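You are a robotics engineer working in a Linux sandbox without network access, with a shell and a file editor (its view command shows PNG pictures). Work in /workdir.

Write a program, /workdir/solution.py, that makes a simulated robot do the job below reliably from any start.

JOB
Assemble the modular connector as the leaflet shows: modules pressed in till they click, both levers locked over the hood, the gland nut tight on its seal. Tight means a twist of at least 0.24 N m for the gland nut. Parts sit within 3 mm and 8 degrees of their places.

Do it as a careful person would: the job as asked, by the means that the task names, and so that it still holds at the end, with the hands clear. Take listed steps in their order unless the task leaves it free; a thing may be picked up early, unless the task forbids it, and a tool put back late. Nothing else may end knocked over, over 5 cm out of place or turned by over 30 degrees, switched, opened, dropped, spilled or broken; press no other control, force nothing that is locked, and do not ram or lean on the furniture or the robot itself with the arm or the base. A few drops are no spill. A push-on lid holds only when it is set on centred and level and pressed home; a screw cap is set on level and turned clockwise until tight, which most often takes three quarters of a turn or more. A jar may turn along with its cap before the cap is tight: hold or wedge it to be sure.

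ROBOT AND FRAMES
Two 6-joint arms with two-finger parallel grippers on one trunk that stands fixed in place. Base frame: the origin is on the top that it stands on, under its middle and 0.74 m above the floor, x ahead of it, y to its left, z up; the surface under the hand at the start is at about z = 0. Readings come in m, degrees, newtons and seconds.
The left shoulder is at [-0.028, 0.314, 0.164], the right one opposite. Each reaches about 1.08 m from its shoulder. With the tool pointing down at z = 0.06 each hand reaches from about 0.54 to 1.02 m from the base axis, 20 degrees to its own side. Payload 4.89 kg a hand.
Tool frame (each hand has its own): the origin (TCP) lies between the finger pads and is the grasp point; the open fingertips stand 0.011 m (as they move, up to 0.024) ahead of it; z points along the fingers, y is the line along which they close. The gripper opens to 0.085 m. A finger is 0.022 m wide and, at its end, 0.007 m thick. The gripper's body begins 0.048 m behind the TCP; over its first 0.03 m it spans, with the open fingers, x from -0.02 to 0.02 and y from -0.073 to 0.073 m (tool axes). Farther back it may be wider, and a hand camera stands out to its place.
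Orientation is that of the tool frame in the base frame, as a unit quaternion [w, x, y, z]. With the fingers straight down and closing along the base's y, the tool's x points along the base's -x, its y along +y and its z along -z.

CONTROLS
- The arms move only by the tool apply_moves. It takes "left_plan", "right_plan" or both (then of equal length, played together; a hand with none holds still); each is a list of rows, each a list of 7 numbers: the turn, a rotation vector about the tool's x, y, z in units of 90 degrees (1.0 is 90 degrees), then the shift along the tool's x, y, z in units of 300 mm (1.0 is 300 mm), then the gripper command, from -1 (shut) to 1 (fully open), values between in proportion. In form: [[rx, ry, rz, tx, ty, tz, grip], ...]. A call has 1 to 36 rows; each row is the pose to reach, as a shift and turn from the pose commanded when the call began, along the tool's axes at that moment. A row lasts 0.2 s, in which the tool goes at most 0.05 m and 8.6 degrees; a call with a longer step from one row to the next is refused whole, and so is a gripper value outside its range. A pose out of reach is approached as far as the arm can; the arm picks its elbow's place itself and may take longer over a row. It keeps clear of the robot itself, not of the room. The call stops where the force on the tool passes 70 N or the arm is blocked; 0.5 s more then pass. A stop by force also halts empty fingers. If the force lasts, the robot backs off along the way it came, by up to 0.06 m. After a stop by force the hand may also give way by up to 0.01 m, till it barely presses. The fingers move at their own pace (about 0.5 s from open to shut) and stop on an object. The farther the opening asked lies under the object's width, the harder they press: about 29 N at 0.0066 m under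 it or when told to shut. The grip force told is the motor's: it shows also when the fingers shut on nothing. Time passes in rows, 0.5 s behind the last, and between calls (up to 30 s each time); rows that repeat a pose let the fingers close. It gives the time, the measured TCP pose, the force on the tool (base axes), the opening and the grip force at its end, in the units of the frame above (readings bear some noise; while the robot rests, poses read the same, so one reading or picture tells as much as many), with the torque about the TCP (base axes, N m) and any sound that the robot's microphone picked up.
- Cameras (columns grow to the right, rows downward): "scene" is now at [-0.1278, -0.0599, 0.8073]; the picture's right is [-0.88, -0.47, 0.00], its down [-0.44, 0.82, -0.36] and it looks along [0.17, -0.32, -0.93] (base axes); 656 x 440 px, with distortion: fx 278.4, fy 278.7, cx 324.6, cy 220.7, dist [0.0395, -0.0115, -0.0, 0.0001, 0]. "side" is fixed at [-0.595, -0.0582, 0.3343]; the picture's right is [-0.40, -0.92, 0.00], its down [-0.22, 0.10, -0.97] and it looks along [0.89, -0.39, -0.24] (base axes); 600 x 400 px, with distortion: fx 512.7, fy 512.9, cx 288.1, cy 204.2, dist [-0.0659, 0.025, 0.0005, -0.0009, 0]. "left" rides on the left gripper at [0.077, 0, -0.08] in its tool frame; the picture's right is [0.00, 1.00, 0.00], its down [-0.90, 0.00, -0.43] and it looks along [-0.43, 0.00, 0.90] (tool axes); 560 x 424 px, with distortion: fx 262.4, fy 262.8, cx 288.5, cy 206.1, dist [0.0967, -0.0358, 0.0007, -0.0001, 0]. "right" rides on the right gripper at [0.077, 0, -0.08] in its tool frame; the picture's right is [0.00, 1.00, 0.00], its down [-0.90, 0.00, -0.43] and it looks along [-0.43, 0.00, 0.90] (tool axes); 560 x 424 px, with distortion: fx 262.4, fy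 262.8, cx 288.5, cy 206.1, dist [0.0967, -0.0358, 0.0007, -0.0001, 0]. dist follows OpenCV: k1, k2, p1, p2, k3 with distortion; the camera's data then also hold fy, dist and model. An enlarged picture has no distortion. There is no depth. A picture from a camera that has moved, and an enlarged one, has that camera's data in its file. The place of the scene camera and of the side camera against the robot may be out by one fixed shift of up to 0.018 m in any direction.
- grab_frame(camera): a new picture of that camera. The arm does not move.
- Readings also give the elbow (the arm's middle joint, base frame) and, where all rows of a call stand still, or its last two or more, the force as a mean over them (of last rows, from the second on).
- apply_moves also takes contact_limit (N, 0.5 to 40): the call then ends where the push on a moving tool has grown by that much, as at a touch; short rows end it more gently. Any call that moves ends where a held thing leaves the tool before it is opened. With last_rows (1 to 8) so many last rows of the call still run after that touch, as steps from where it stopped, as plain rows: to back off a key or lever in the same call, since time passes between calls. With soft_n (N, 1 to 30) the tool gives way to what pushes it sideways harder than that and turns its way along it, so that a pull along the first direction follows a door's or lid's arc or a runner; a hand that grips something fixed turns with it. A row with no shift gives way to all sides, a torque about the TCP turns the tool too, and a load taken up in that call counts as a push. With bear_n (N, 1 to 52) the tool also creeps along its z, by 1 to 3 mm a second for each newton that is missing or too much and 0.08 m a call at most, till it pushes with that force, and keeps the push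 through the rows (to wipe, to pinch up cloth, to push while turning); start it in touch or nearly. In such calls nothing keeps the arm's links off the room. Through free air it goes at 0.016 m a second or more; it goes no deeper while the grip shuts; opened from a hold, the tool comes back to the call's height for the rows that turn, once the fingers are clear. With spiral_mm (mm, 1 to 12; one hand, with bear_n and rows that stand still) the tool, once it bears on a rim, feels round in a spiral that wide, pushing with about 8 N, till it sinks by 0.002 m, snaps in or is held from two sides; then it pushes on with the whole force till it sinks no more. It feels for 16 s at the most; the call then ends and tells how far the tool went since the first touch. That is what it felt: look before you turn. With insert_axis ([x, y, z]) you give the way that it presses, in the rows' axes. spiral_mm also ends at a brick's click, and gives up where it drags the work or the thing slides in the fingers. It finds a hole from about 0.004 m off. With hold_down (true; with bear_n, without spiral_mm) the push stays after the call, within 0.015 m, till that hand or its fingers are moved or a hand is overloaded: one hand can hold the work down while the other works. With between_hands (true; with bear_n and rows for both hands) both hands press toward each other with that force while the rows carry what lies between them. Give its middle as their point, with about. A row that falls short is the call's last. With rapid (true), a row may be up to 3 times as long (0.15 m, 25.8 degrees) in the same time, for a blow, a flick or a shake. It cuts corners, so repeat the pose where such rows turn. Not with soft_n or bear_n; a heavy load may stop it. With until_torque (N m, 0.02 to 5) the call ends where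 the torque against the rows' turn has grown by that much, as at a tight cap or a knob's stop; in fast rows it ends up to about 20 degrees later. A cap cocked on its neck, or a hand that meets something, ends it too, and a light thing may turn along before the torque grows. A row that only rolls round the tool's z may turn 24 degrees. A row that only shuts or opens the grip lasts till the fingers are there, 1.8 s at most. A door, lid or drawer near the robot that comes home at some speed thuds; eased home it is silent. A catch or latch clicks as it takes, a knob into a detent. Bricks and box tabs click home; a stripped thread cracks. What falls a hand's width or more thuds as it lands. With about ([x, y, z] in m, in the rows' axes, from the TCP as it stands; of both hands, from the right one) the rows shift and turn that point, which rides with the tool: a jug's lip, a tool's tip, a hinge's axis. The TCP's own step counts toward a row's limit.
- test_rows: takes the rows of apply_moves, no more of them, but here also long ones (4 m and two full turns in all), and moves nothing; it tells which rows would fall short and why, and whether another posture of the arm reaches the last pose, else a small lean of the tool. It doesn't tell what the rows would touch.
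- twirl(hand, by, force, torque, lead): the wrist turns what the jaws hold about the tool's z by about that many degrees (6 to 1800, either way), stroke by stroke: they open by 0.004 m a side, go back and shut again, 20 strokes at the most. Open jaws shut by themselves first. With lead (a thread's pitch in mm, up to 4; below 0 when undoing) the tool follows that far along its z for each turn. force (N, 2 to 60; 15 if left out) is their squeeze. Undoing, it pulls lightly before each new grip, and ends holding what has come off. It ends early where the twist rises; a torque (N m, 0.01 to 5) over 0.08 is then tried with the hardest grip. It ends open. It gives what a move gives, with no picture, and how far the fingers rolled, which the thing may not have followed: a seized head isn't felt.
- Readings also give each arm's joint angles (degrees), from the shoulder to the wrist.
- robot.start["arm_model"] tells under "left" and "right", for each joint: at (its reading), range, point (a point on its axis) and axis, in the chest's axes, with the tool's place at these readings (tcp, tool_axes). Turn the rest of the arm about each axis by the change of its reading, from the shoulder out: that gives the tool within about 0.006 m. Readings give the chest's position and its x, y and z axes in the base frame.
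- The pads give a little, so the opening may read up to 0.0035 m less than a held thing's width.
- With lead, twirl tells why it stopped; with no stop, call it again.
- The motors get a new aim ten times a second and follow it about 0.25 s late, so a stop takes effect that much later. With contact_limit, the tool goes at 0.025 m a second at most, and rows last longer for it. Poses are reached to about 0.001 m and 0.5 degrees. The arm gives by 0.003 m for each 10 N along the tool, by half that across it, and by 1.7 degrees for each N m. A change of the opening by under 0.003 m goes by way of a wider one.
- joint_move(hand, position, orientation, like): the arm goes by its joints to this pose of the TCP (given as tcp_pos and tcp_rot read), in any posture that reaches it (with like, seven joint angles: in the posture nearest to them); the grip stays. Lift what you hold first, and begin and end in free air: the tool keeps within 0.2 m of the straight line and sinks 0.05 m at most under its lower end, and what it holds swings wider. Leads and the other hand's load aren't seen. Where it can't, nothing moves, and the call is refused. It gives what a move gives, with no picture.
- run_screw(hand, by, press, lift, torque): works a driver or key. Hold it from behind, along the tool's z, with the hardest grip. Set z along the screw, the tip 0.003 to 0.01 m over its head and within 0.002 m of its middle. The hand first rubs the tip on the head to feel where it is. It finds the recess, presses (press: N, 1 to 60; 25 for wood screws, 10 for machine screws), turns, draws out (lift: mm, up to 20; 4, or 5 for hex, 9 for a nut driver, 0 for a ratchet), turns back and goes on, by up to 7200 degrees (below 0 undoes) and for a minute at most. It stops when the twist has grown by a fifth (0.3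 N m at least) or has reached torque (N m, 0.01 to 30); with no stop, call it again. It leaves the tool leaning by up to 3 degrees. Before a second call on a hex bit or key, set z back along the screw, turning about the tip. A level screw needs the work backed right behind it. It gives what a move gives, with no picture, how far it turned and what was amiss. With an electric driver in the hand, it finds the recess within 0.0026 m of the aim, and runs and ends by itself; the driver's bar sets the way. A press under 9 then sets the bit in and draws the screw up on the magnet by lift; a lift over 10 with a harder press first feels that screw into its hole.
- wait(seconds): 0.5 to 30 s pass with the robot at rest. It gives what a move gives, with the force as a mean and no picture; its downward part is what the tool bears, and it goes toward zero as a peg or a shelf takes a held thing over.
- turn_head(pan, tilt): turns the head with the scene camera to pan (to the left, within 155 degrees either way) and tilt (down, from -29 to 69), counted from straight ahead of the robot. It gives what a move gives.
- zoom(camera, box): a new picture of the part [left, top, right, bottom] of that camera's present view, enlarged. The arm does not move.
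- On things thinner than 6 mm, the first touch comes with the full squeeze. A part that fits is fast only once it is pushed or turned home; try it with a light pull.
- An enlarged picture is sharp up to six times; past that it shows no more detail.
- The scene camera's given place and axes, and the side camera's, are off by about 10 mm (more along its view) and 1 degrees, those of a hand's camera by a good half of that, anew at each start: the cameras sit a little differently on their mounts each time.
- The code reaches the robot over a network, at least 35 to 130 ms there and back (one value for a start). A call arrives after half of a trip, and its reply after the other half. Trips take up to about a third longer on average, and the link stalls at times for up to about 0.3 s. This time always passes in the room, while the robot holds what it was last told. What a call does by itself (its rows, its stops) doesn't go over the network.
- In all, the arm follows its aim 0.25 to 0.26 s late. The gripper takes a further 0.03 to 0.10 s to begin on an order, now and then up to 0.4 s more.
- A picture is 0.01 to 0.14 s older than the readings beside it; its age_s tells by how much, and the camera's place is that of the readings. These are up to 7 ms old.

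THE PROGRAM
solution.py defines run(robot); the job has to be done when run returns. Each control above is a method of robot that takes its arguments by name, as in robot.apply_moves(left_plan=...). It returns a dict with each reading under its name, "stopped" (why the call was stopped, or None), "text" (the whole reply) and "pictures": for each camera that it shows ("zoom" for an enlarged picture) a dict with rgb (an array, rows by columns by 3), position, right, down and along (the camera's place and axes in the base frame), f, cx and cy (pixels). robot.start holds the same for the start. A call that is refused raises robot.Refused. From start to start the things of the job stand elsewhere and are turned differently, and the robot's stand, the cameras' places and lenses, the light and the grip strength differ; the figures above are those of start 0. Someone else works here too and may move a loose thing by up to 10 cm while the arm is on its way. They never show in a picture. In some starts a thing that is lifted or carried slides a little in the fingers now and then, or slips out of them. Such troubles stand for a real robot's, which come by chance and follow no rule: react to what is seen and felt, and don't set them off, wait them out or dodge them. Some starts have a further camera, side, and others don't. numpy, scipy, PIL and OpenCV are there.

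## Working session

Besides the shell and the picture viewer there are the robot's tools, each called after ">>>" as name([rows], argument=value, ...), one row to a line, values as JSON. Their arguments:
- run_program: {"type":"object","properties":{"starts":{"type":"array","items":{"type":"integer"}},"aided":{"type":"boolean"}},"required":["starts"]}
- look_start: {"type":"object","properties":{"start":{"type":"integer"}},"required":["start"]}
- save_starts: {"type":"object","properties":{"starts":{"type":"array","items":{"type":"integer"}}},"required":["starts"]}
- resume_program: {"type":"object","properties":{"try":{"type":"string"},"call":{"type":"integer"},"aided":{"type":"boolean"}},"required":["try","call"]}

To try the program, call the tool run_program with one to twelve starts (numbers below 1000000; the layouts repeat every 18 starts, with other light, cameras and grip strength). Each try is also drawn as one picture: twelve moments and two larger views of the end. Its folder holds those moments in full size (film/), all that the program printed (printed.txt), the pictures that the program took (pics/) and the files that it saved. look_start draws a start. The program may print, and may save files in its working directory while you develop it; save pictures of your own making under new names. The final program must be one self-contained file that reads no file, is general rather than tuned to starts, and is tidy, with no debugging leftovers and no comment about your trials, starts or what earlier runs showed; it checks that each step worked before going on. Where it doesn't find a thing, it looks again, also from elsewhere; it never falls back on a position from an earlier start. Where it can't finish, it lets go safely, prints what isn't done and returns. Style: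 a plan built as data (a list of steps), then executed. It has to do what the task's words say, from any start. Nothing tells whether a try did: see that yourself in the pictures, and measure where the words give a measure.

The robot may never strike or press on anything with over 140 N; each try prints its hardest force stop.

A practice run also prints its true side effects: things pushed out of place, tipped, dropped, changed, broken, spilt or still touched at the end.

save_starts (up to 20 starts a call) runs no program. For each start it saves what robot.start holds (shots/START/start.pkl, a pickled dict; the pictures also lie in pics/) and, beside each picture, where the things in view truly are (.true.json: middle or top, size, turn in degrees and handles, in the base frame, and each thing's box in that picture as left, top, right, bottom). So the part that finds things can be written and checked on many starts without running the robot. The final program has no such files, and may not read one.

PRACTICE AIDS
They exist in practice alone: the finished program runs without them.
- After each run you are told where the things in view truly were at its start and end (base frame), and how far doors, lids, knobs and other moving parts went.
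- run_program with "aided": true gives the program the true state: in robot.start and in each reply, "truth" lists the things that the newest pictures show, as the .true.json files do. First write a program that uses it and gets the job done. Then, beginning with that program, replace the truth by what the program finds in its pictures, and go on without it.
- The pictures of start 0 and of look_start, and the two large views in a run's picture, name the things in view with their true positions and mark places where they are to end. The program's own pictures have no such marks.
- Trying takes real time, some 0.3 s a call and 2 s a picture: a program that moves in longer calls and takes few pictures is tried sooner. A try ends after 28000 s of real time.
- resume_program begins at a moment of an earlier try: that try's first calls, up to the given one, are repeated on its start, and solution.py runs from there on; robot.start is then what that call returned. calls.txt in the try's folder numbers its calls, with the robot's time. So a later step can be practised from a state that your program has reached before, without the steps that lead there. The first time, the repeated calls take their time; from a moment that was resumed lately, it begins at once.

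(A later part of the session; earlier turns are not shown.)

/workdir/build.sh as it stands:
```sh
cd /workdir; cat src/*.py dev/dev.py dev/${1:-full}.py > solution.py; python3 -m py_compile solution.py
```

```bash
cd /workdir && bash build.sh && wc -l src/*.py dev/*.py && cat src/00_* src/10_* src/20_*
```

```text
    86 src/00_head.py
   179 src/10_space.py
   169 src/20_things.py
   249 src/30_arm.py
   249 src/40_vision.py
    92 src/50_looking.py
   205 src/55_finding.py
   187 src/60_handling.py
   192 src/70_steps.py
    97 src/90_run.py
    70 dev/basic.py
    21 dev/collect.py
    31 dev/dev.py
    18 dev/e1.py
    32 dev/e2.py
    24 dev/e3.py
    26 dev/e4.py
    35 dev/e5.py
    18 dev/e5b.py
    25 dev/e6.py
    40 dev/e7.py
    50 dev/full.py
    69 dev/meas.py
    46 dev/t1.py
  2210 total
"""Assemble the modular connector: four modules, hood, two levers, gland seal, gland nut.

Lengths are in metres unless a table says mm, angles in degrees, poses are 4x4 matrices.
"""
import itertools
from dataclasses import dataclass, field, replace

import cv2
import numpy as np
from scipy.spatial import ConvexHull
from scipy.spatial.transform import Rotation

MM = 0.001
X, Y, Z = np.eye(3)


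class Setback(Exception):
    """A step did not work out; it may be tried again."""


# ---------------------------------------------------------------- poses

def shift(x=0.0, y=0.0, z=0.0):
    offset = np.stack(np.broadcast_arrays(x, y, z), -1)
    pose = np.tile(np.eye(4), offset.shape[:-1] + (1, 1))
    pose[..., :3, 3] = offset
    return pose


def turn(axis, degrees=1.0):
    vector = np.radians(np.asarray(degrees, float)[..., None] * axis)
    pose = np.tile(np.eye(4), vector.shape[:-1] + (1, 1))
    pose[..., :3, :3] = Rotation.from_rotvec(vector.reshape(-1, 3)).as_matrix().reshape(vector.shape + (3,))
    return pose


def nudge(step):
    """The pose of a small step: three shifts in mm and a rotation vector in degrees."""
    step = np.asarray(step, float)
    pose = turn(step[..., 3:])
    pose[..., :3, 3] = step[..., :3] * MM
    return pose


def inv(pose):
    return np.linalg.inv(pose)


def carry(pose, points):
    """Points of a frame, expressed in the frame that its pose is given in."""
    return points @ np.swapaxes(pose[..., :3, :3], -1, -2) + pose[..., None, :3, 3]


def norm(vectors):
    return np.linalg.norm(vectors, axis=-1)


def unit(vectors):
    return vectors / np.maximum(norm(vectors), 1e-12)[..., None]


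def rotvec(pose):
    return np.degrees(Rotation.from_matrix(pose[..., :3, :3]).as_rotvec())


def gap(a, b):
    """Distance and angle between two poses."""
    step = inv(a) @ b
    return norm(step[..., :3, 3]), norm(rotvec(step))


def blend(a, b, share):
    """Poses on the straight way from a to b."""
    step = inv(a) @ b
    return a @ nudge(np.multiply.outer(share, np.r_[step[:3, 3] / MM, rotvec(step)]))


def tilt_of(pose):
    return np.degrees(np.arccos(np.clip(pose[..., 2, 2], -1, 1)))


def yaw_of(pose):
    return np.degrees(np.arctan2(pose[..., 1, 0], pose[..., 0, 0]))


DOWN = turn(Y, 180)


# ---------------------------------------------------------------- solids and the robot's shape

AMPLE = 0.05
BEVELS = unit(np.array([d for d in itertools.product((-1, 0, 1), repeat=3) if any(d)]))


@dataclass
class Solid:
    """A convex body: its corners, and planes around it as outward normal and offset."""
    corners: np.ndarray
    planes: np.ndarray

    def at(self, pose, pad=0.0):
        """The solid at a pose, grown sideways by the pad."""
        planes = self.planes @ inv(pose)
        planes[:, 3] -= pad * norm(planes[:, :2])
        return Solid(carry(pose, self.corners), planes)

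    def distance(self, points):
        return (self.planes[:, :3] @ points.T + self.planes[:, 3:]).max(0)

    def hides(self, points, eye):
        """Whether the solid stands between each point and the eye."""
        over = points @ self.planes[:, :3].T + self.planes[:, 3] + 0.3 * MM
        rate = (eye - points) @ self.planes[:, :3].T + 1e-12
        cross = -over / rate
        return np.where(rate < 0, cross, 0).max(-1).clip(0) < np.where(rate > 0, cross, 1).min(-1).clip(None, 1)


def solid(*outlines):
    corners = np.vstack(outlines)
    normals = np.unique(np.vstack([ConvexHull(corners).equations[:, :3], BEVELS]).round(5), axis=0)
    return Solid(corners, np.c_[normals, -(corners @ normals.T).max(0)])


def slab(x0, x1, y0, y1, *heights):
    """The corners of a rectangle at each height, given in mm."""
    return np.array([(x, y, z) for z in heights for x, y in ((x0, y0), (x1, y0), (x1, y1), (x0, y1))]) * MM


def ring(radius, *heights, sides=24):
    """The corners of a regular polygon at each height, given in mm."""
    angles = (np.arange(sides) + 0.5) * 2 * np.pi / sides
    return np.array([(radius * np.cos(a), radius * np.sin(a), z) for z in heights for a in angles]) * MM


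def beads(start, end, radius, count):
    """Spheres in a row, given in mm: one line of x, y, z, radius for each."""
    return np.c_[np.linspace(start, end, count), np.full(count, radius)] * MM


def clearance(solids, centres, radii=0.0):
    """The least distance from a set of spheres to any of the solids, up to AMPLE."""
    points = centres.reshape(-1, 3)
    x, y, z = points.T.copy()
    sizes = np.broadcast_to(radii, centres.shape[:-1]).ravel()
    distances = sizes + AMPLE
    for body in solids:
        low, high = body.corners.min(0), body.corners.max(0)
        outside = np.max([low[0] - x, x - high[0], low[1] - y, y - high[1], low[2] - z, z - high[2]], 0)
        near = np.flatnonzero(outside < distances + 0.01)
        distances[near] = np.minimum(distances[near], body.distance(points[near]))
    return (distances - sizes).reshape(centres.shape[:-1]).min(-1)


def joined(groups):
    """Several groups of spheres, each as centres and radii, as one."""
    return np.concatenate([c for c, _ in groups], -2), np.concatenate([r for _, r in groups])


def spacing(centres, radii, other_centres, other_radii):
    """The least distance between two sets of spheres."""
    def lifted(points, order):
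        columns = [(points ** 2).sum(-1, keepdims=True), np.ones_like(points[..., :1])][::order]
        return np.concatenate([points * (1 if order > 0 else -2), *columns], -1, dtype=np.float32)

    distances = np.sqrt(abs(lifted(centres, 1) @ np.swapaxes(lifted(other_centres, -1), -1, -2)))
    distances -= np.add.outer(radii, other_radii, dtype=np.float32)
    return distances.min((-1, -2))


MAST = [solid(ring(48, 0, 85)),
        solid(slab(-112, 79, -27, 27, 80, 116)),
        solid(ring(19, 100), ring(19, 850) - 0.153 * X),
        solid(ring(100, 780, 950) - 0.15 * X)]

UPPER_ARM, FOREARM, WRIST_OFFSET, WRIST_LINK, TOOL_LENGTH = 0.425, 0.392, 0.134, 0.1, 0.242
LINK_SPHERES = [
    np.vstack([beads([0, 0, -150], [0, 0, -120], 76, 2), beads([0, 0, -80], [0, 0, 20], 64, 4),
               beads([0, 45, 0], [0, 160, 0], 63, 4)]),
    np.vstack([beads([0, 138, 50], [0, 138, 375], 60, 2), beads([0, 138, 100], [0, 138, 325], 48, 6),
               beads([0, 160, 425], [0, 10, 425], 63, 5)]),
    np.vstack([beads([0, 7, 55], [0, 7, 55], 50, 1), beads([0, 7, 105], [0, 7, 350], 42, 7)]),
    np.vstack([beads([0, -150, 0], [0, 20, 0], 44, 6), beads([-22, 0, 0], [60, 0, 0], 44, 3)]),
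    np.vstack([beads([0, 0, -262], [0, 0, -112], 43, 6), beads([0, 0, -100], [0, 0, -100], 40, 1),
               beads([80, -12, -90], [80, 12, -90], 22, 2), beads([55, 0, -108], [55, 0, -108], 12, 1),
               beads([-45, 0, -108], [-45, 0, -82], 20, 2)]),
]


def fingertip(width):
    """How far the fingertips stand ahead of the TCP at an opening."""
    return np.sqrt(0.0572 ** 2 - (width / 2 - 0.006) ** 2) - 0.0332


def finger_spheres(width):
    """Both fingers with their linkage, in the tool's frame."""
    finger = np.vstack(
        [beads([-10, y, -1], [10, y, -1], 1, 3) for y in (1, 6.5)]
        + [beads([-7.5, 4, z], [7.5, 4, z], 4.5, 2) for z in (-10, -19)]
        + [beads([-7, y, z], [7, y, z], 8, 2) for y, z in ((7, -29), (14, -39), (24, -50))]
        + [beads([-12, 7, -47], [12, 7, -47], 8, 2)])
    finger += [0, width / 2, fingertip(width), 0]
    knuckles = beads([-12, 20, -70], [12, 20, -70], 10, 2), beads([0, 56, -74], [0, 56, -74], 16, 1)
    finger = np.vstack([finger, *knuckles])
    return np.vstack([finger, finger * [1, -1, 1, 1]])


class Chain:
    """Kinematics of one arm, elbow up.

    A stance is the swing of the shoulder, the reach and the height of the wrist, and the
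    pitch, roll and spin of the tool. A straight line between stances is a smooth move.
    """

    def __init__(self, model, chest):
        self.base = np.add(chest, model["point"][0])
        self.side = np.sign(model["axis"][0][2])
        self.mirror = np.diag([1, self.side, 1, 1])
        self.root = shift(*self.base) @ self.mirror

    def stance(self, pose):
        wrist = inv(self.root) @ pose @ self.mirror @ shift(z=-TOOL_LENGTH)
        x, y, height = np.moveaxis(wrist[..., :3, 3], -1, 0)
        reach = np.sqrt(np.maximum(x ** 2 + y ** 2 - WRIST_OFFSET ** 2, 0))
        swing = (np.degrees(np.arctan2(y, x) - np.arctan2(WRIST_OFFSET, reach)) + 180) % 360 - 180
        wrist = turn(Z, -swing) @ wrist
        pitch = np.degrees(np.arctan2(-wrist[..., 0, 2], -wrist[..., 2, 2]))
        roll = np.degrees(np.arcsin(np.clip(wrist[..., 1, 2], -1, 1)))
        spin = yaw_of(DOWN @ turn(X, -roll) @ turn(Y, -pitch) @ wrist)
        return np.stack([swing, reach, height, pitch, roll, spin], -1)

    @staticmethod
    def bends(stance):
        """The angles of the shoulder and the elbow."""
        pitch = np.radians(stance[..., 3])
        out, up = stance[..., 1] - WRIST_LINK * np.cos(pitch), stance[..., 2] + WRIST_LINK * np.sin(pitch)
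        cosine = (out ** 2 + up ** 2 - UPPER_ARM ** 2 - FOREARM ** 2) / (2 * UPPER_ARM * FOREARM)
        elbow = np.arccos(np.clip(cosine, -1, 1))
        shoulder = np.arctan2(out, up) - np.arctan2(FOREARM * np.sin(elbow), UPPER_ARM + FOREARM * np.cos(elbow))
        return np.degrees(shoulder), np.degrees(elbow)

    def within_range(self, stance):
        """Inside the joints' limits and away from singular postures."""
        swing, reach, _, pitch, roll, spin = np.moveaxis(stance, -1, 0)
        shoulder, elbow = self.bends(stance)
        return ((abs(swing) < 166) & (reach > 0.1) & (abs(shoulder) < 88) & (elbow > 18) & (elbow < 158)
                & (abs(pitch) < 95) & (abs(roll) < 66) & (abs(spin) < 171))

    def frames(self, stance):
        """Poses of the shoulder, upper arm, forearm, wrist and tool."""
        swing, _, _, pitch, roll, spin = np.moveaxis(stance, -1, 0)
        lift, elbow = self.bends(stance)
        shoulder = self.root @ turn(Z, swing)
        upper = shoulder @ turn(Y, lift)
        fore = upper @ shift(z=UPPER_ARM) @ turn(Y, elbow)
        wrist = fore @ shift(0, WRIST_OFFSET, FOREARM) @ turn(Y, pitch - lift - elbow)
        tool = wrist @ shift(x=WRIST_LINK) @ turn(X, roll) @ DOWN @ turn(Z, spin) @ shift(z=TOOL_LENGTH)
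        return shoulder, upper, fore, wrist, tool @ self.mirror

    def pose(self, stance):
        return self.frames(stance)[-1]

    def links(self, stance):
        """Centres and radii of the spheres of each link."""
        return [(carry(frame, spheres[:, :3]), spheres[:, 3])
                for frame, spheres in zip(self.frames(stance), LINK_SPHERES)]


# ---------------------------------------------------------------- the things of the job

@dataclass
class Grip:
    """Two opposite faces to pinch: the turn that brings y across them, their distance and height."""
    yaw: float
    width: float
    height: float
    depth: float

    def hold(self, lean=0.0, depth=None):
        """The tool's pose in the part's frame, with the fingertips that deep past the pinch point."""
        depth = self.depth if depth is None else depth
        return (shift(z=self.height) @ turn(Z, self.yaw) @ turn(Y, lean) @ DOWN
                @ shift(z=depth - fingertip(self.width)))


class Edges:
    """Points along the edges of convex solids and flat marks, each with the two faces that meet there."""

    def __init__(self, solids, marks, interval, bevel=0.0):
        lines = []
        for corners in solids:
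            hull = ConvexHull(corners)
            for face, (triangle, neighbours) in enumerate(zip(hull.simplices, hull.neighbors)):
                lines += [(*corners[np.delete(triangle, k)], *hull.equations[[face, other], :3])
                          for k, other in enumerate(neighbours)
                          if other > face and hull.equations[face, :3] @ hull.equations[other, :3] < 0.999]
        for mark in marks:
            normal = unit(np.cross(mark[1] - mark[0], mark[2] - mark[1]))
            lines += [(a, b, normal, normal) for a, b in zip(mark, np.roll(mark, -1, 0))]
        samples = []
        for a, b, left, right in lines:
            count = max(1, round(norm(b - a) / interval))
            samples += [(a + (b - a) * (k + 0.7) / (count + 0.4), unit(b - a), left, right) for k in range(count)]
        points, self.along, self.left, self.right = np.swapaxes(samples, 0, 1)
        cosine = (self.left * self.right).sum(1)
        self.marked, self.sharp = cosine > 0.9999, cosine < 0.7
        self.bevel = np.where(self.marked, 0, bevel)[:, None]
        self.points = points - self.bevel * (self.left + self.right) / (1 + cosine[:, None]).clip(0.5)

    def seen_from(self, eye):
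        """The points, the way outward from each, and which are on the outline or on a crease in sight."""
        sight = eye - self.points
        left, right = (sight * self.left).sum(-1) > 0, (sight * self.right).sum(-1) > 0
        outward, middle = unit(np.cross(sight, self.along)), unit(self.left + self.right)
        outward *= np.sign((outward * middle).sum(-1, keepdims=True))
        points = self.points + self.bevel * np.where((left != right)[..., None], outward, middle)
        return points, outward, left != right, left & right & (self.sharp | self.marked)


@dataclass
class Shape:
    """A thing as it stands upright, with the origin under its middle."""
    solids: list
    marks: list = field(default_factory=list)     # flat outlines that show on it
    clutter: list = field(default_factory=list)   # room taken by details that are not modelled
    twins: np.ndarray = field(default_factory=lambda: shift()[None])   # turns that leave it the same
    rests: tuple = (shift(),)                     # the ways in which it can lie
    grips: tuple = ()                             # the first one serves to fit it
    core: np.ndarray = None                       # points that show its colour; all through it if not given
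    label: np.ndarray = ()                        # points on its yellow label
    bevel: float = 0.0

    def __post_init__(self):
        self.corners = np.vstack([body.corners for body in self.solids + self.clutter])
        self.centre = (self.corners.min(0) + self.corners.max(0)) / 2
        self.radius = norm(self.corners - self.centre).max()
        self.step = float(np.clip(self.radius / 12, 0.003, 0.024))
        outlines = [body.corners for body in self.solids]
        self.edges = Edges(outlines, self.marks, self.radius / 14, self.bevel)
        self.hull_edges = Edges([np.vstack(outlines)], [], self.radius / 3)
        if self.core is None:
            shares = np.random.default_rng(0).dirichlet(np.full(len(outlines[0]), 1.5 / len(outlines[0])), 30)
            self.core = 0.9 * shares @ outlines[0] + 0.1 * outlines[0].mean(0)

    def laid(self, pose):
        """The pose moved up or down so that the thing touches the table."""
        return shift(z=-carry(pose, self.corners)[..., 2].min(-1)) @ pose


HALF_TURNS = turn(Z, [0, 180])
TUMBLES = shift(), turn(Y, 90), turn(X, 90), turn(Y, 180)

HOUSING = Shape(
    solids=[solid(slab(-94.5, 94.5, -59.4, 59.4, 0, 9.2))],
    marks=[slab(-72.5, -27.5, -52.5, -37.5, 10.2), slab(-46.9, 46.9, -21.4, 21.4, 39.6)],
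    clutter=[solid(slab(-77, 77, -29, 29, 10, 30)), solid(slab(-42, 42, -17.5, 17.5, 10, 47))]
    + [solid(slab(25, 72, 25, 29, 30), slab(48, 60, 25, 29, 54)).at(shift(y=y) @ half)
       for half, y in zip(HALF_TURNS[[0, 0, 1, 1]], (0, -0.054, 0, 0.054))],
    label=slab(-66, -34, -48, -42, 10))
PAGE = shift(0, -0.0965, 0.001) @ turn(X, 60.5)
LEAFLET = Shape(
    solids=[solid(slab(-210, 210, 0, 304, -1, 0)).at(PAGE), solid(slab(-210, 210, -94, 96.5, 0, 2))],
    marks=[carry(PAGE, slab(82, 192, 11, 81, 0))],
    clutter=[solid(slab(-209, 209, -93, 96, 2), slab(-209, 209, 52, 54, 260))],
    core=carry(PAGE, np.array([(x, y, 0) for x in range(-190, 191, 38) for y in (20, 70, 120)]) * MM))
BOARD = Shape(
    solids=[solid(slab(-88, 88, -34, 34, 0, 8))],
    clutter=[solid(slab(-80, 80, -14, 14, 8, 18))],
    twins=HALF_TURNS)
MODULE = Shape(
    solids=[solid(slab(-7.3, 7.3, -15, 15, 0, 42))],
    twins=HALF_TURNS, rests=TUMBLES[:3], bevel=0.001,
    grips=(Grip(0, 0.030, 0.027, -0.002), Grip(90, 0.0146, 0.027, -0.002)))
END_FOR_END = shift(z=0.042) @ DOWN
CONTACTS = {"grey": (3, [0], [-9, 0, 9]), "orange": (1.15, [-3, 3], range(-10, 11, 4)),      # radius, xs, ys in mm
            "green": (4.4, [0], [-7, 7]), "blue": (2.1, [0], [-9, 0, 9])}
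CLOSE_UPS = {colour + " module": replace(MODULE, marks=[ring(radius, 42.2, sides=12) + (x * MM, y * MM, 0)
                                                        for x in xs for y in ys])
             for colour, (radius, xs, ys) in CONTACTS.items()}
HOOD = Shape(
    solids=[solid(slab(-47.4, 47.4, -21.5, 21.5, 0, 34.5), slab(-33.6, 33.6, -19.5, 19.5, 56)),
            solid(ring(17, 56, 60.5, sides=6)), solid(ring(12.4, 60.5, 74.1))],
    marks=[ring(9.2, 74.1)],
    clutter=[solid(slab(x - 3, x + 3, -27.5, 27.5, 7, 13)) for x in (-29, 29)],
    twins=HALF_TURNS, rests=(shift(), turn(X, 97)),
    grips=(Grip(0, 0.043, 0.030, 0.008), Grip(90, 0.0246, 0.067, 0.005)))
SEAL = Shape(
    solids=[solid(ring(8, 0, 21))],
    marks=[ring(4.9, 21), ring(4.9, 0)[::-1]],
    twins=np.concatenate([end @ turn(Z, np.arange(0, 360, 15)) for end in (shift(), shift(z=0.021) @ DOWN)]),
    rests=TUMBLES[:2],
    grips=(Grip(0, 0.016, 0.014, 0.002),))
NUT = Shape(
    solids=[solid(ring(17.3, 0, 14, sides=6)), solid(ring(14.6, 14, 22.6))],
    marks=[ring(6.4, 22.6), ring(12.5, 0)[::-1]],
    core=np.vstack([ring(9, 22.6, sides=8), ring(12.5, 22.6, sides=12)]),
    twins=turn(Z, np.arange(0, 360, 60)), rests=(shift(), turn(Y, 90), turn(Y, 180)),
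    grips=(Grip(90, 0.030, 0.009, 0.005),))


@dataclass(eq=False)
class Thing:
    name: str
    shape: Shape
    colour: str
    seats: np.ndarray = None    # its possible poses in the housing's frame
    aside: float = 0.0          # how far off its middle it is held, to spare its neighbour
    pose: np.ndarray = None
    doubt: float = 0.0          # how far the pose may be out
    fitted: np.ndarray = None   # its pose in the housing's frame, once it is in

    @property
    def centre(self):
        return carry(self.pose, self.shape.centre[None])[0]

    @property
    def close_up(self):
        """The thing as it looks from near by, where a module shows its contacts."""
        return replace(self, shape=CLOSE_UPS.get(self.name, self.shape))

    def solids(self):
        return [body.at(self.pose, self.doubt) for body in self.shape.solids + self.shape.clutter]


def things_of_the_job():
    """The slots a to d run from the labelled end of the housing, as the leaflet shows."""
    slots = {"grey": -0.027, "orange": -0.009, "green": 0.009, "blue": 0.027}
    modules = [Thing(colour + " module", MODULE, colour, shift(x, 0, 0.024)[None], aside=0.004)
               for colour, x in slots.items()]
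    all_round = turn(Z, np.arange(0, 360, 30))
    things = [Thing("leaflet", LEAFLET, "grey"), Thing("housing", HOUSING, "grey"), Thing("board", BOARD, "grey"),
              Thing("hood", HOOD, "grey", shift(z=0.040)[None]), *modules[::-1],
              Thing("seal", SEAL, "red", shift(z=0.101) @ all_round),
              Thing("nut", NUT, "grey", shift(z=0.107) @ all_round)]
    return {thing.name: thing for thing in things}
```

```bash
cd /workdir && cat src/30_* src/40_*
```

```text
# ---------------------------------------------------------------- moving an arm

OPEN = 0.085
CRUISE = 0.085      # on its way, nothing of the hand or its load comes lower than this
LEEWAY = 0.012      # spare room kept on the way
GIVE = np.array([0.2, 0.2, 0.5]) * MM     # how far the arm yields to each newton
PARKED = np.array([-160, 0.40, 0.42, 0, 0, 0])
EFFORT = np.array([0.008, 1, 1, 0.005, 0.005, 0.003])     # weighs the parts of a stance against each other


def way_in(goal):
    """Poses from a hover down to the goal: half along the tool at first, straight down at last."""
    slant = Z - goal[..., :3, 2]
    slant = slant / np.maximum(slant[..., 2:], 0.5)
    rise = np.multiply.outer(np.clip(CRUISE + 0.05 - goal[..., 2, 3], 0.05, CRUISE), [1, 0.7, 0.4, 0.2, 0])
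    offset = (rise - rise[..., 3:4]).clip(0)[..., None] * slant[..., None, :]
    return shift(offset[..., 0], offset[..., 1], rise) @ goal[..., None, :, :]


def eased(rows):
    """Shares of a move that takes so many rows at full speed, starting and ending gently."""
    steps = np.array([0.3, 0.65] * int(rows > 2) + [1] * int(np.ceil(rows) - 1) + [0.65, 0.3, 0.08, 0.01])
    return np.cumsum(steps) / steps.sum()


class Arm:
    def __init__(self, cell, name):
        self.cell, self.name = cell, name
        self.chain = Chain(cell.readings["arm_model"][name], cell.readings["chest position"])
        self.camera = Camera(name, cell.readings["pictures"][name])
        self.aim, self.aim_variance = self.pose, 4.0
        self.opening = min(self.width, OPEN)
        self.load, self.hold = None, None     # the part in the fingers, and the tool's pose in its frame
        self.hover = None                     # where the last journey ended
        self.trail = []                       # the stances by which it came from its parking place
        self.snags = []                       # poses at which it was held up

    def reading(self, what):
        return self.cell.readings[f"{self.name}_{what}"]

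    @property
    def pose(self):
        w, x, y, z = self.reading("tcp_rot")
        pose = shift(*self.reading("tcp_pos"))
        pose[:3, :3] = Rotation.from_quat([x, y, z, w]).as_matrix()
        return pose

    @property
    def stance(self):
        return self.chain.stance(self.pose)

    @property
    def width(self):
        return self.reading("grip_width")

    @property
    def force(self):
        return np.array(self.reading("contact_force"))

    @property
    def other(self):
        return next(arm for arm in self.cell.arms if arm is not self)

    # -- free space

    def room(self, stances, width, ignore=(), travelling=False):
        """The spare room around the arm in each stance; below zero the stance is ruled out."""
        stances = np.asarray(stances, float)
        valid = self.chain.within_range(stances)
        spare = np.full(valid.shape, -1.0)
        if not valid.any():
            return spare
        hand = finger_spheres(width)
        if travelling and self.load:
            corners = carry(inv(self.hold), self.load.shape.corners[:16])
            hand = np.vstack([hand, np.c_[corners, np.full(len(corners), 0.002)]])
        links = self.chain.links(stances[valid]) + [(carry(self.chain.pose(stances[valid]), hand[:, :3]), hand[:, 3])]
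        centres, radii = joined(links)
        moving = len(LINK_SPHERES[0])
        other = joined(self.other.chain.links(self.other.stance if travelling else PARKED))
        lowest = (centres[..., 2] - radii * 1.2)[..., moving:].min(-1)
        margins = [clearance(MAST, centres[:, moving:], radii[moving:]) - 0.007,
                   clearance(self.cell.solids(ignore), centres[:, 6:], radii[6:] + (radii[6:] * 0.2).clip(0, 0.004)),
                   spacing(centres, radii, *other) - 0.014,
                   spacing(*joined(links[3:]), *joined(links[:2])) - 0.014,
                   spacing(links[4][0][:, 4:], links[4][1][4:], *links[2]) - 0.014,
                   lowest - CRUISE + 0.02 if travelling else np.where(lowest > 0.0015, 1, -1)]
        spare[valid] = np.min(margins, 0)
        return spare

    def room_for(self, goals, width, ignore=()):
        """The spare room on the way in to each goal."""
        spare = self.room(self.chain.stance(goals), width, ignore)
        hopeful = spare > 0
        if hopeful.any():
            spare[hopeful] = self.room_along(way_in(goals[hopeful]), width, ignore)
        return spare

    def room_along(self, poses, width, ignore=()):
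        stances = self.chain.stance(poses)
        smooth = abs(np.diff(stances, axis=-2)).max((-1, -2)) < 45
        return np.where(smooth, self.room(stances, width, ignore).min(-1), -1)

    def effort(self, goals):
        """The cost of going to each goal; it is high where the arm was held up before."""
        snags = sum((distance < 0.12) & (angle < 12) for distance, angle in (gap(snag, goals) for snag in self.snags))
        return 0.2 * norm((self.chain.stance(goals) - self.stance) * EFFORT) + 1.5 * snags

    def route(self, goal, leeway=LEEWAY):
        """Stances that lead through free space to a goal stance, or None."""
        ends = np.array([self.stance, goal])
        slack = self.room(ends, self.width, travelling=True).clip(None, leeway) - 0.002
        places = self.chain.pose(ends)[:, :3, 3]

        def passable(a, b):
            stances = np.linspace(a, b, int(self.rows_between(a, b) * 3) + 2)
            away = norm(self.chain.pose(stances)[:, None, :3, 3] - places)
            wanted = (np.where(away < 0.03, slack, slack.clip(-0.02)) + 0.08 * away).min(-1).clip(None, leeway)
            return (self.room(stances, self.width, travelling=True) >= wanted).all()

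        if passable(*ends):
            return ends
        trees = [[ends[0]]], [[ends[1]]]
        for stance in self.stopovers(ends):
            reached = []
            for tree in trees:
                nearest = sorted(tree, key=lambda branch: norm((branch[-1] - stance) * EFFORT))[:2]
                branch = next((branch for branch in nearest if passable(branch[-1], stance)), None)
                if branch:
                    tree.append(branch + [stance])
                    reached.append(branch)
            if len(reached) == 2:
                way, rest = [ends[0]], reached[0][1:] + [stance] + reached[1][::-1]
                while rest:
                    far = next(k for k in reversed(range(len(rest))) if k == 0 or passable(way[-1], rest[k]))
                    way, rest = way + [rest[far]], rest[far + 1:]
                return np.array(way)
        return self.route(goal, 0.002) if leeway == LEEWAY else None

    def stopovers(self, ends):
        """Free stances to try between two others: above them, ever farther afield, and back the way it came."""
        dice, count = np.random.default_rng(0), 200
        above = [np.minimum(ends * [1, 1, 1, lean, lean, 1] + [0, 0, lift, 0, 0, 0], [180, reach, 0.5, 90, 90, 180])
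                 for lift, lean, reach in ((0.05, 1, 0.8), (0.05, 0, 0.4), (0.25, 0, 0.65))]
        shares = dice.uniform(-0.5, 1.5, (count, 1)).clip(0, 1)
        scatter = dice.normal(0, [25, 0.2, 0.2, 20, 20, 60], (count, 6)) * np.linspace(0.3, 1, count)[:, None]
        scatter[:, 2] = abs(scatter[:, 2])
        stances = np.vstack([*above, ends[0] + shares * (ends[1] - ends[0]) + scatter])
        return [*stances[self.room(stances, self.width, travelling=True) > LEEWAY][:70], *self.trail[::-1]]

    def rows_between(self, a, b):
        poses = self.chain.pose(np.linspace(a, b, 21))
        distance, angle = gap(poses[:-1], poses[1:])
        return 20 * max(distance.max() / 0.045, angle.max() / 8.2)

    def can_travel(self, goal):
        self.other.park()
        return self.route(self.chain.stance(goal)) is not None

    # -- moves

    def play(self, poses, **options):
        """Go through the poses, one a row. Returns why the move was stopped, if it was."""
        poses = np.asarray(poses)
        while len(poses):
            count = min([36, len(poses), *np.flatnonzero(gap(self.aim, poses)[1] > 165)])
            steps, last = inv(self.aim) @ poses[:count], poses[count - 1]
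            rows = np.c_[rotvec(steps) / 90, steps[:, :3, 3] / 0.3, np.full(count, 2 * self.opening / OPEN - 1)]
            stopped = self.cell.call("apply_moves", **{self.name + "_plan": rows.tolist()}, **options)["stopped"]
            distance, angle = np.minimum(gap(last, self.pose), np.multiply(gap(last, self.aim), 0.9))
            strayed = distance > 0.012 or angle > 4
            self.track(last, restart=bool(stopped) or strayed or "bear_n" in options)
            self.check_grip()
            if stopped and "left the tool" in stopped:     # also said of what shut fingers merely touched
                count = max(1, gap(self.aim, poses[:count])[0].argmin())
            elif stopped and options:
                return stopped
            elif stopped or strayed and "bear_n" not in options:
                raise self.held_up(stopped or "it fell short")
            poses = poses[count:]
        return None

    def held_up(self, reason):
        self.snags.append(self.pose)
        return Setback(f"the {self.name} arm was held up: {reason}")

    def track(self, goal, restart):
        """Rows count from the commanded pose, which is not reported; it is filtered from the readings."""
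        moved = gap(self.aim, goal)[0]
        if restart:
            self.aim, self.aim_variance = shift(*-self.force * GIVE) @ self.pose, 4.0
        elif norm(self.force) < 4 and moved > 0.003:
            variance = self.aim_variance + (3 * moved) ** 2
            gain = variance / (variance + 0.25)
            self.aim, self.aim_variance = blend(goal, self.pose, gain), variance * (1 - gain)
        else:
            self.aim = goal

    def check_grip(self):
        if self.load and self.width < min(grip.width for grip in self.load.shape.grips) - 0.008:
            lost, self.load = self.load, None
            raise Setback(f"the {lost.name} slipped out of the fingers")

    def glide(self, *goals, pace=0.03, **options):
        """Go in straight lines through the goals."""
        poses = []
        for a, b in zip((self.aim, *goals), goals):
            distance, angle = gap(a, b)
            poses += list(blend(a, b, eased(max(distance / pace, angle / 8))))
        return self.play(poses, **options)

    def trim(self, goal):
        """Take up the last millimetre by which the hand has missed a goal."""
        miss = (goal - self.pose)[:3, 3]
        if norm(miss[:2]) > 0.3 * MM:
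            self.play([shift(*miss[:2].clip(-0.002, 0.002)) @ self.aim] * 2)

    def travel(self, goal):
        stances = self.route(self.chain.stance(goal))
        if stances is None:
            raise Setback(f"the {self.name} arm has no free way")
        self.hover, self.trail = None, self.trail + list(stances[:-1].copy())
        stances[0] = self.chain.stance(self.aim)
        self.play(self.chain.pose(np.vstack([a + np.outer(eased(self.rows_between(a, b)), b - a)
                                             for a, b in zip(stances, stances[1:])])))
        self.hover = goal

    def set_opening(self, opening):
        if abs(opening - self.opening) > 0.001:
            self.opening = opening
            self.play([self.aim] * 2)

    def bear(self, force, rows, **options):
        return self.play([self.aim] * rows, bear_n=force, **options)

    def release(self, margin=0.012):
        self.load = None
        self.set_opening(min(self.width + margin, OPEN))

    def rise(self):
        if self.hover is not None and (climb := (self.hover - self.aim)[:3, 3])[2] > 0.005:
            self.glide(shift(z=min(climb[2], 0.02)) @ self.aim, shift(*climb) @ self.aim)

    def park(self):
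        if norm((self.stance - PARKED) * EFFORT) > 0.02:
            self.travel(self.chain.pose(PARKED))
        self.trail = []


# ---------------------------------------------------------------- pictures, and fitting shapes to them

HAND_MOUNT = shift(0.077, 0, -0.08) @ turn(Y, -25.466) @ turn(Z, 90)
ON_TABLE = np.array([30, 30, 0, 0, 0, 30])      # how far a fit may move a pose, as in nudge
NEAR_TABLE = np.array([30, 30, 20, 1, 1, 30])
IN_FINGERS = np.array([2, 1, 1, 0, 2, 0.1])
ANYHOW = np.array([30, 30, 30, 30, 30, 30])


def ramp(values, low, high):
    return np.clip((values - low) / (high - low), 0, 1)


def pixels_of(image, places):
    """The image's nearest pixel at each place."""
    columns = np.rint(places[..., 0]).clip(0, image.shape[1] - 1).astype(int)
    return image[np.rint(places[..., 1]).clip(0, image.shape[0] - 1).astype(int), columns]


class Camera:
    def __init__(self, name, picture):
        self.name, self.f = name, picture["f"]
        self.centre, self.size = np.array([picture["cx"], picture["cy"]]), np.array(picture["rgb"].shape[1::-1])
        self.error, self.calibrated = np.zeros(6), False     # the nudge by which it sits off its nominal pose
        self.spread = np.repeat([12, 1] if name == "scene" else [6, 1], 3)
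        self.table_hue = np.array([-0.29, 0.22], np.float32)

    def box(self, point, zoom):
        """The part of the picture to enlarge so as to see a point, given in the camera's frame."""
        half = self.size / 2 / zoom
        middle = np.clip(self.centre + self.f * point[:2] / point[2], half, self.size - half)
        return np.r_[middle - half, middle + half].round(1).tolist()


class View:
    """A picture without distortion, and where it was taken from."""

    def __init__(self, camera, picture, nominal_pose, robot_outlines):
        self.camera, self.nominal_pose, self.robot_outlines = camera, nominal_pose, robot_outlines
        self.rgb, self.f, self.centre = picture["rgb"], picture["f"], np.array([picture["cx"], picture["cy"]]) - 0.5
        smooth = cv2.GaussianBlur(self.rgb.astype(np.float32), (0, 0), 0.9)
        self.light = smooth.max(2)
        self.slope = self.strongest_slope(16 * np.sqrt(smooth))
        self.tints = self.colour_maps(np.log(smooth + 8))
        self.cover = np.full(self.light.shape, 9, np.float32)     # the depth of what is known to be in the way
        self.taken = np.zeros(self.light.shape, np.uint8)         # where other things account for a colour

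    @staticmethod
    def strongest_slope(image):
        slopes = np.stack([cv2.Scharr(image, -1, 1, 0), cv2.Scharr(image, -1, 0, 1)], -1) / 32
        return np.take_along_axis(slopes, (slopes ** 2).sum(-1).argmax(2)[..., None, None], 2)[:, :, 0]

    def colour_maps(self, logs):
        """How well each pixel has each colour; the table's blue serves as the white balance."""
        hues = logs[..., [0, 2]] - logs[..., [1]]
        for spread in (0.18, 0.1, 0.06):
            table = hues[::4, ::4][norm(hues[::4, ::4] - self.camera.table_hue) < spread]
            if len(table) > self.light.size / 100:
                self.camera.table_hue = np.median(table, 0).clip([-0.42, 0.12], [-0.17, 0.36]).astype(np.float32)
        red, blue = np.moveaxis(hues - self.camera.table_hue, -1, 0)
        warmth, purple = red - blue, red + blue
        span = float(self.camera.table_hue[1] - self.camera.table_hue[0])
        tints = {"blue": ramp(blue, 0.06, 0.14),
                 "green": ramp(purple, -0.3, -0.6) * ramp(red, 0.15, 0.0),
                 "red": ramp(purple, 0.3, 0.6) * ramp(red, 0.4, 0.6),
                 "orange": ramp(blue, -0.42, -0.58) * ramp(red, 0.5, 0.62),
                 "yellow": ramp(blue, -0.55, -0.8) * ramp(red, 0.68, 0.56) * ramp(red, 0.1, 0.2),
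                 "table": ramp(np.hypot(red, blue), 0.16, 0.1)}
        vivid = np.maximum(ramp(abs(purple), 0.25, 0.4), ramp(warmth - span, 0.4, 0.6))
        return dict(tints, grey=ramp(warmth / span, 0.2, 0.5) * (1 - vivid))

    @property
    def pose(self):
        return self.nominal_pose @ nudge(self.camera.error)

    def project(self, points):
        """Pixel places of points in the camera's frame."""
        return points[..., :2] / np.maximum(points[..., 2:], 0.01) * self.f + self.centre

    def shows(self, points):
        places = self.project(points)
        inside = (places[..., 0] > 2) & (places[..., 0] < self.light.shape[1] - 3)
        inside &= (places[..., 1] > 2) & (places[..., 1] < self.light.shape[0] - 3)
        return inside & (pixels_of(self.cover, places) > points[..., 2])

    def paint(self, mask, outlines, margin, value=None):
        """Fill in the silhouettes of convex sets of points, with a value or else with their depth."""
        to_camera = inv(self.pose)
        for points in sorted((carry(to_camera, points) for points in outlines), key=lambda p: -p[:, 2].mean()):
            ahead, behind = points[points[:, 2] > 0.03], points[points[:, 2] <= 0.03, None]
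            cuts = behind + (ahead - behind) * (0.03 - behind[..., 2:]) / (ahead - behind)[..., 2:]
            if len(ahead):
                depth = float(ahead[:, 2].mean())
                hull = cv2.convexHull(self.project(np.vstack([ahead, *cuts])).round().astype(np.int32))
                cv2.fillConvexPoly(mask, hull, value or depth)
                cv2.polylines(mask, [hull], True, value or depth, int(2 * margin * self.f / depth) + 1)

    def share(self, points, colour, counted=True):
        """The share of the points in sight that have the colour, and the share that is in sight."""
        places = self.project(points)
        seen = self.shows(points) & counted & (pixels_of(self.taken, places) == 0)
        tint = pixels_of(self.tints[colour], places)
        total = np.broadcast_to(counted, seen.shape).sum(-1)
        return (tint * seen).sum(-1) / seen.sum(-1).clip(1), seen.sum(-1) / total.clip(1)


def colour_score(view, thing, poses, margin):
    """How well a patch of the thing's colour fills its silhouette, and no more, at each pose."""
    shape, seen_as = thing.shape, inv(view.pose) @ poses
    score, in_sight = view.share(carry(seen_as, shape.core), thing.colour)
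    if len(shape.label):
        score *= 0.7 + 0.3 * view.share(carry(seen_as, shape.label), "yellow")[0]
    score *= ramp(in_sight, 0.2, 0.6)
    hopeful, spill = score > 0.55, np.ones(len(poses))
    points, outward, on_outline, _ = shape.hull_edges.seen_from(inv(seen_as[hopeful])[:, None, :3, 3])
    around, in_sight = view.share(carry(seen_as[hopeful], points + margin * outward), thing.colour, on_outline)
    spill[hopeful] = 1 - (1 - around) * ramp(in_sight, 0, 0.6)
    return score - 0.6 * spill


@dataclass
class Match:
    """Points on a shape's edges, and the edges in a picture that go with them."""
    view: View
    points: np.ndarray
    places: np.ndarray
    normals: np.ndarray
    weights: np.ndarray
    misses: np.ndarray
    marked: np.ndarray


def match_edges(view, thing, pose, reach):
    """For each edge point in sight, the best edge in the picture within reach across it."""
    shape, seen_as = thing.shape, inv(view.pose) @ pose
    eye = inv(seen_as)[:3, 3]
    points, outward, on_outline, on_crease = shape.edges.seen_from(eye)
    kept = np.flatnonzero((on_outline | on_crease) & view.shows(carry(seen_as, points)))
    for body in shape.solids + shape.clutter:
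        kept = kept[~body.hides(points[kept], eye)]
    if len(kept) < 12:
        return None
    points = points[kept]
    places, ahead, outside = view.project(carry(seen_as, points + MM * np.stack(
        [0 * points, shape.edges.along[kept], outward[kept]])))
    normals = unit(ahead - places)[:, ::-1] * [1, -1]
    normals *= np.where((normals * (outside - places)).sum(1) < 0, -1, 1)[:, None]
    reach = max(reach * view.f / norm(eye - shape.centre), 2)
    steps = np.linspace(-reach, reach, 2 * int(reach * 1.5) + 3)
    lines = places[:, None] + normals[:, None] * steps[:, None]
    slopes = cv2.remap(view.slope, lines.astype(np.float32), None, cv2.INTER_CUBIC)
    across = abs((slopes * normals[:, None]).sum(-1))
    merit = ramp(across, 0.8, 2) * across / (across + 3) * ramp(across / (norm(slopes) + 1e-6), 0.8, 0.93)
    merit *= view.shows(np.dstack([(lines - view.centre) / view.f, np.ones(merit.shape)])
                        * carry(seen_as, points)[:, None, 2:])
    merit[:, 1:-1] *= (across[:, 1:-1] >= across[:, 2:]) & (across[:, 1:-1] > across[:, :-2])
    inner, outer = (pixels_of(view.tints[thing.colour], lines + side * normals[:, None]) for side in (-2.5, 2.5))
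    liking = merit * (1 + 1.5 * on_outline[kept, None] * (inner - outer).clip(0)) * np.exp(-(steps / reach) ** 2)
    rows, best = np.arange(len(kept)), liking[:, 1:-1].argmax(1) + 1
    before, peak, after = (across[rows, best + k] for k in (-1, 0, 1))
    between = (0.5 * (after - before) / np.maximum(2 * peak - before - after, 1e-6)).clip(-0.5, 0.5)
    misses = steps[best] + between * (steps[1] - steps[0])
    return Match(view, points, places + normals * misses[:, None], normals, merit[rows, best], misses,
                 shape.edges.marked[kept])


def fit(views, thing, pose, freedom, reach=0.004, axes=None, first_poses=None):
    """Move a pose until the thing's edges lie on those in the pictures.

    With a first pose for each view, the camera's mounting error is fitted along with it.
    """
    camera = views[0].camera
    frame = shift(*carry(pose, thing.shape.centre[None])[0]) if axes is None else axes
    spread = np.r_[freedom, camera.spread * bool(first_poses)]
    state, local = np.r_[np.zeros(6), camera.error], inv(frame) @ pose
    for k, reach in enumerate(np.geomspace(reach, MM, 5 + int(reach / 0.005))):
        poses = first_poses if first_poses and k == 0 else [pose] * len(views)
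        matches = [m for v, p in zip(views, poses) if (m := match_edges(v, thing, p, reach))]
        for _ in range(4 if first_poses else 2) if matches else ():
            probes = state + 0.01 * np.eye(13, 12, -1)
            misses = np.hstack([
                ((m.view.project(carry(inv(m.view.nominal_pose @ nudge(probes[:, 6:])) @ frame @ nudge(probes[:, :6])
                                       @ local, m.points)) - m.places) * m.normals).sum(-1) for m in matches])
            weights = np.concatenate([m.weights for m in matches])
            scale = max(0.5, 1.5 * np.median(np.r_[abs(misses[0])[weights > 0], 0]))
            weights = weights / (scale ** 2 + misses[0] ** 2)
            jacobian = (misses[1:] - misses[0]) / 0.01 * spread[:, None]
            pull = jacobian * weights @ misses[0] + state / np.where(spread > 0, spread, np.inf)
            state = state - spread * np.linalg.solve(jacobian * weights @ jacobian.T + np.eye(12), pull)
        pose, camera.error = frame @ nudge(state[:6]) @ local, state[6:]
    return pose


def edge_score(view, thing, pose, marks_only=False):
    """The share of the thing's edges in sight that the picture bears out."""
    match = match_edges(view, thing, pose, 0.001)
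    if match is None:
        return 0.0
    tolerance = max(1.2, 0.0006 * view.f / gap(view.pose, pose)[0])
    borne_out = (ramp(match.weights, 0, 0.25) * (abs(match.misses) < tolerance))[match.marked | (not marks_only)]
    return borne_out.sum() / max(len(borne_out), 8)


def quality(views, thing, pose):
    return np.mean([0.6 * edge_score(view, thing, pose) + 0.4 * colour_score(view, thing, pose[None], 0.003)[0].clip(0)
                    for view in views])


def places_around(middle, distance, step):
    """A grid of points on the table's level."""
    offsets = np.arange(-(distance // step), distance // step + 1) * step
    grid = np.stack(np.meshgrid(offsets, offsets, 0), -1).reshape(-1, 3)
    return middle * (X + Y) + grid[norm(grid) <= distance]


def poses_near(thing, distance):
    """The thing's pose, shifted about on the table."""
    return shift(*places_around(0 * X, distance, thing.shape.step).T) @ thing.pose


def resting_poses(view, thing, places, heights=(0,)):
    """All the ways in which a thing can rest at those of the places where the view shows its colour."""
    shape, poses = thing.shape, []
    for rest, height in itertools.product(shape.rests, heights):
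        rest = shift(z=height) @ shape.laid(rest @ shift(*-shape.centre))
        probes = places[:, None] + carry(rest, shape.core).mean(0) + shape.radius * ring(280, 0, sides=4)
        spots = places[view.share(carry(inv(view.pose), probes), thing.colour)[0] > 0.4]
        span = 360 / (tilt_of(shape.twins) < 1).sum() if abs(rest[2, 2]) > 0.99 else 360
        yaws = np.linspace(0, span, int(np.ceil(np.radians(span) * shape.radius / shape.step / 1.5)), endpoint=False)
        poses.append((shift(*spots.T)[:, None] @ turn(Z, yaws) @ rest).reshape(-1, 4, 4))
    poses = np.concatenate(poses)
    facing_the_robot = (poses[:, :2, 1] * poses[:, :2, 3]).sum(1) > 0
    return poses[facing_the_robot] if shape is LEAFLET else poses


def likeliest(views, thing, poses, freedom=ON_TABLE, count=8):
    """Fit the most promising of many rough poses. Returns the best fit's quality and pose."""
    shape, fits = thing.shape, [(0.0, None)]
    scores = np.concatenate([np.mean([colour_score(view, thing, batch, shape.step) for view in views], 0)
                             for batch in np.array_split(poses, len(poses) // 500 + 1)])
    poses = poses[np.argsort(-scores)[:(scores > 0.15).sum()]]
    while len(poses) and len(fits) <= count:
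        pose = fit(views, thing, poses[0], freedom, 1.3 * shape.step)
        fits.append((quality(views, thing, pose), pose))
        alike = np.min([abs(poses - poses[0] @ twin)[:, :3, :3].max((1, 2)) for twin in shape.twins], 0) < 0.35
        poses = poses[~alike | (norm((poses - poses[0])[:, :3, 3]) > 2.5 * shape.step)]
    return max(fits, key=lambda found: found[0])
```

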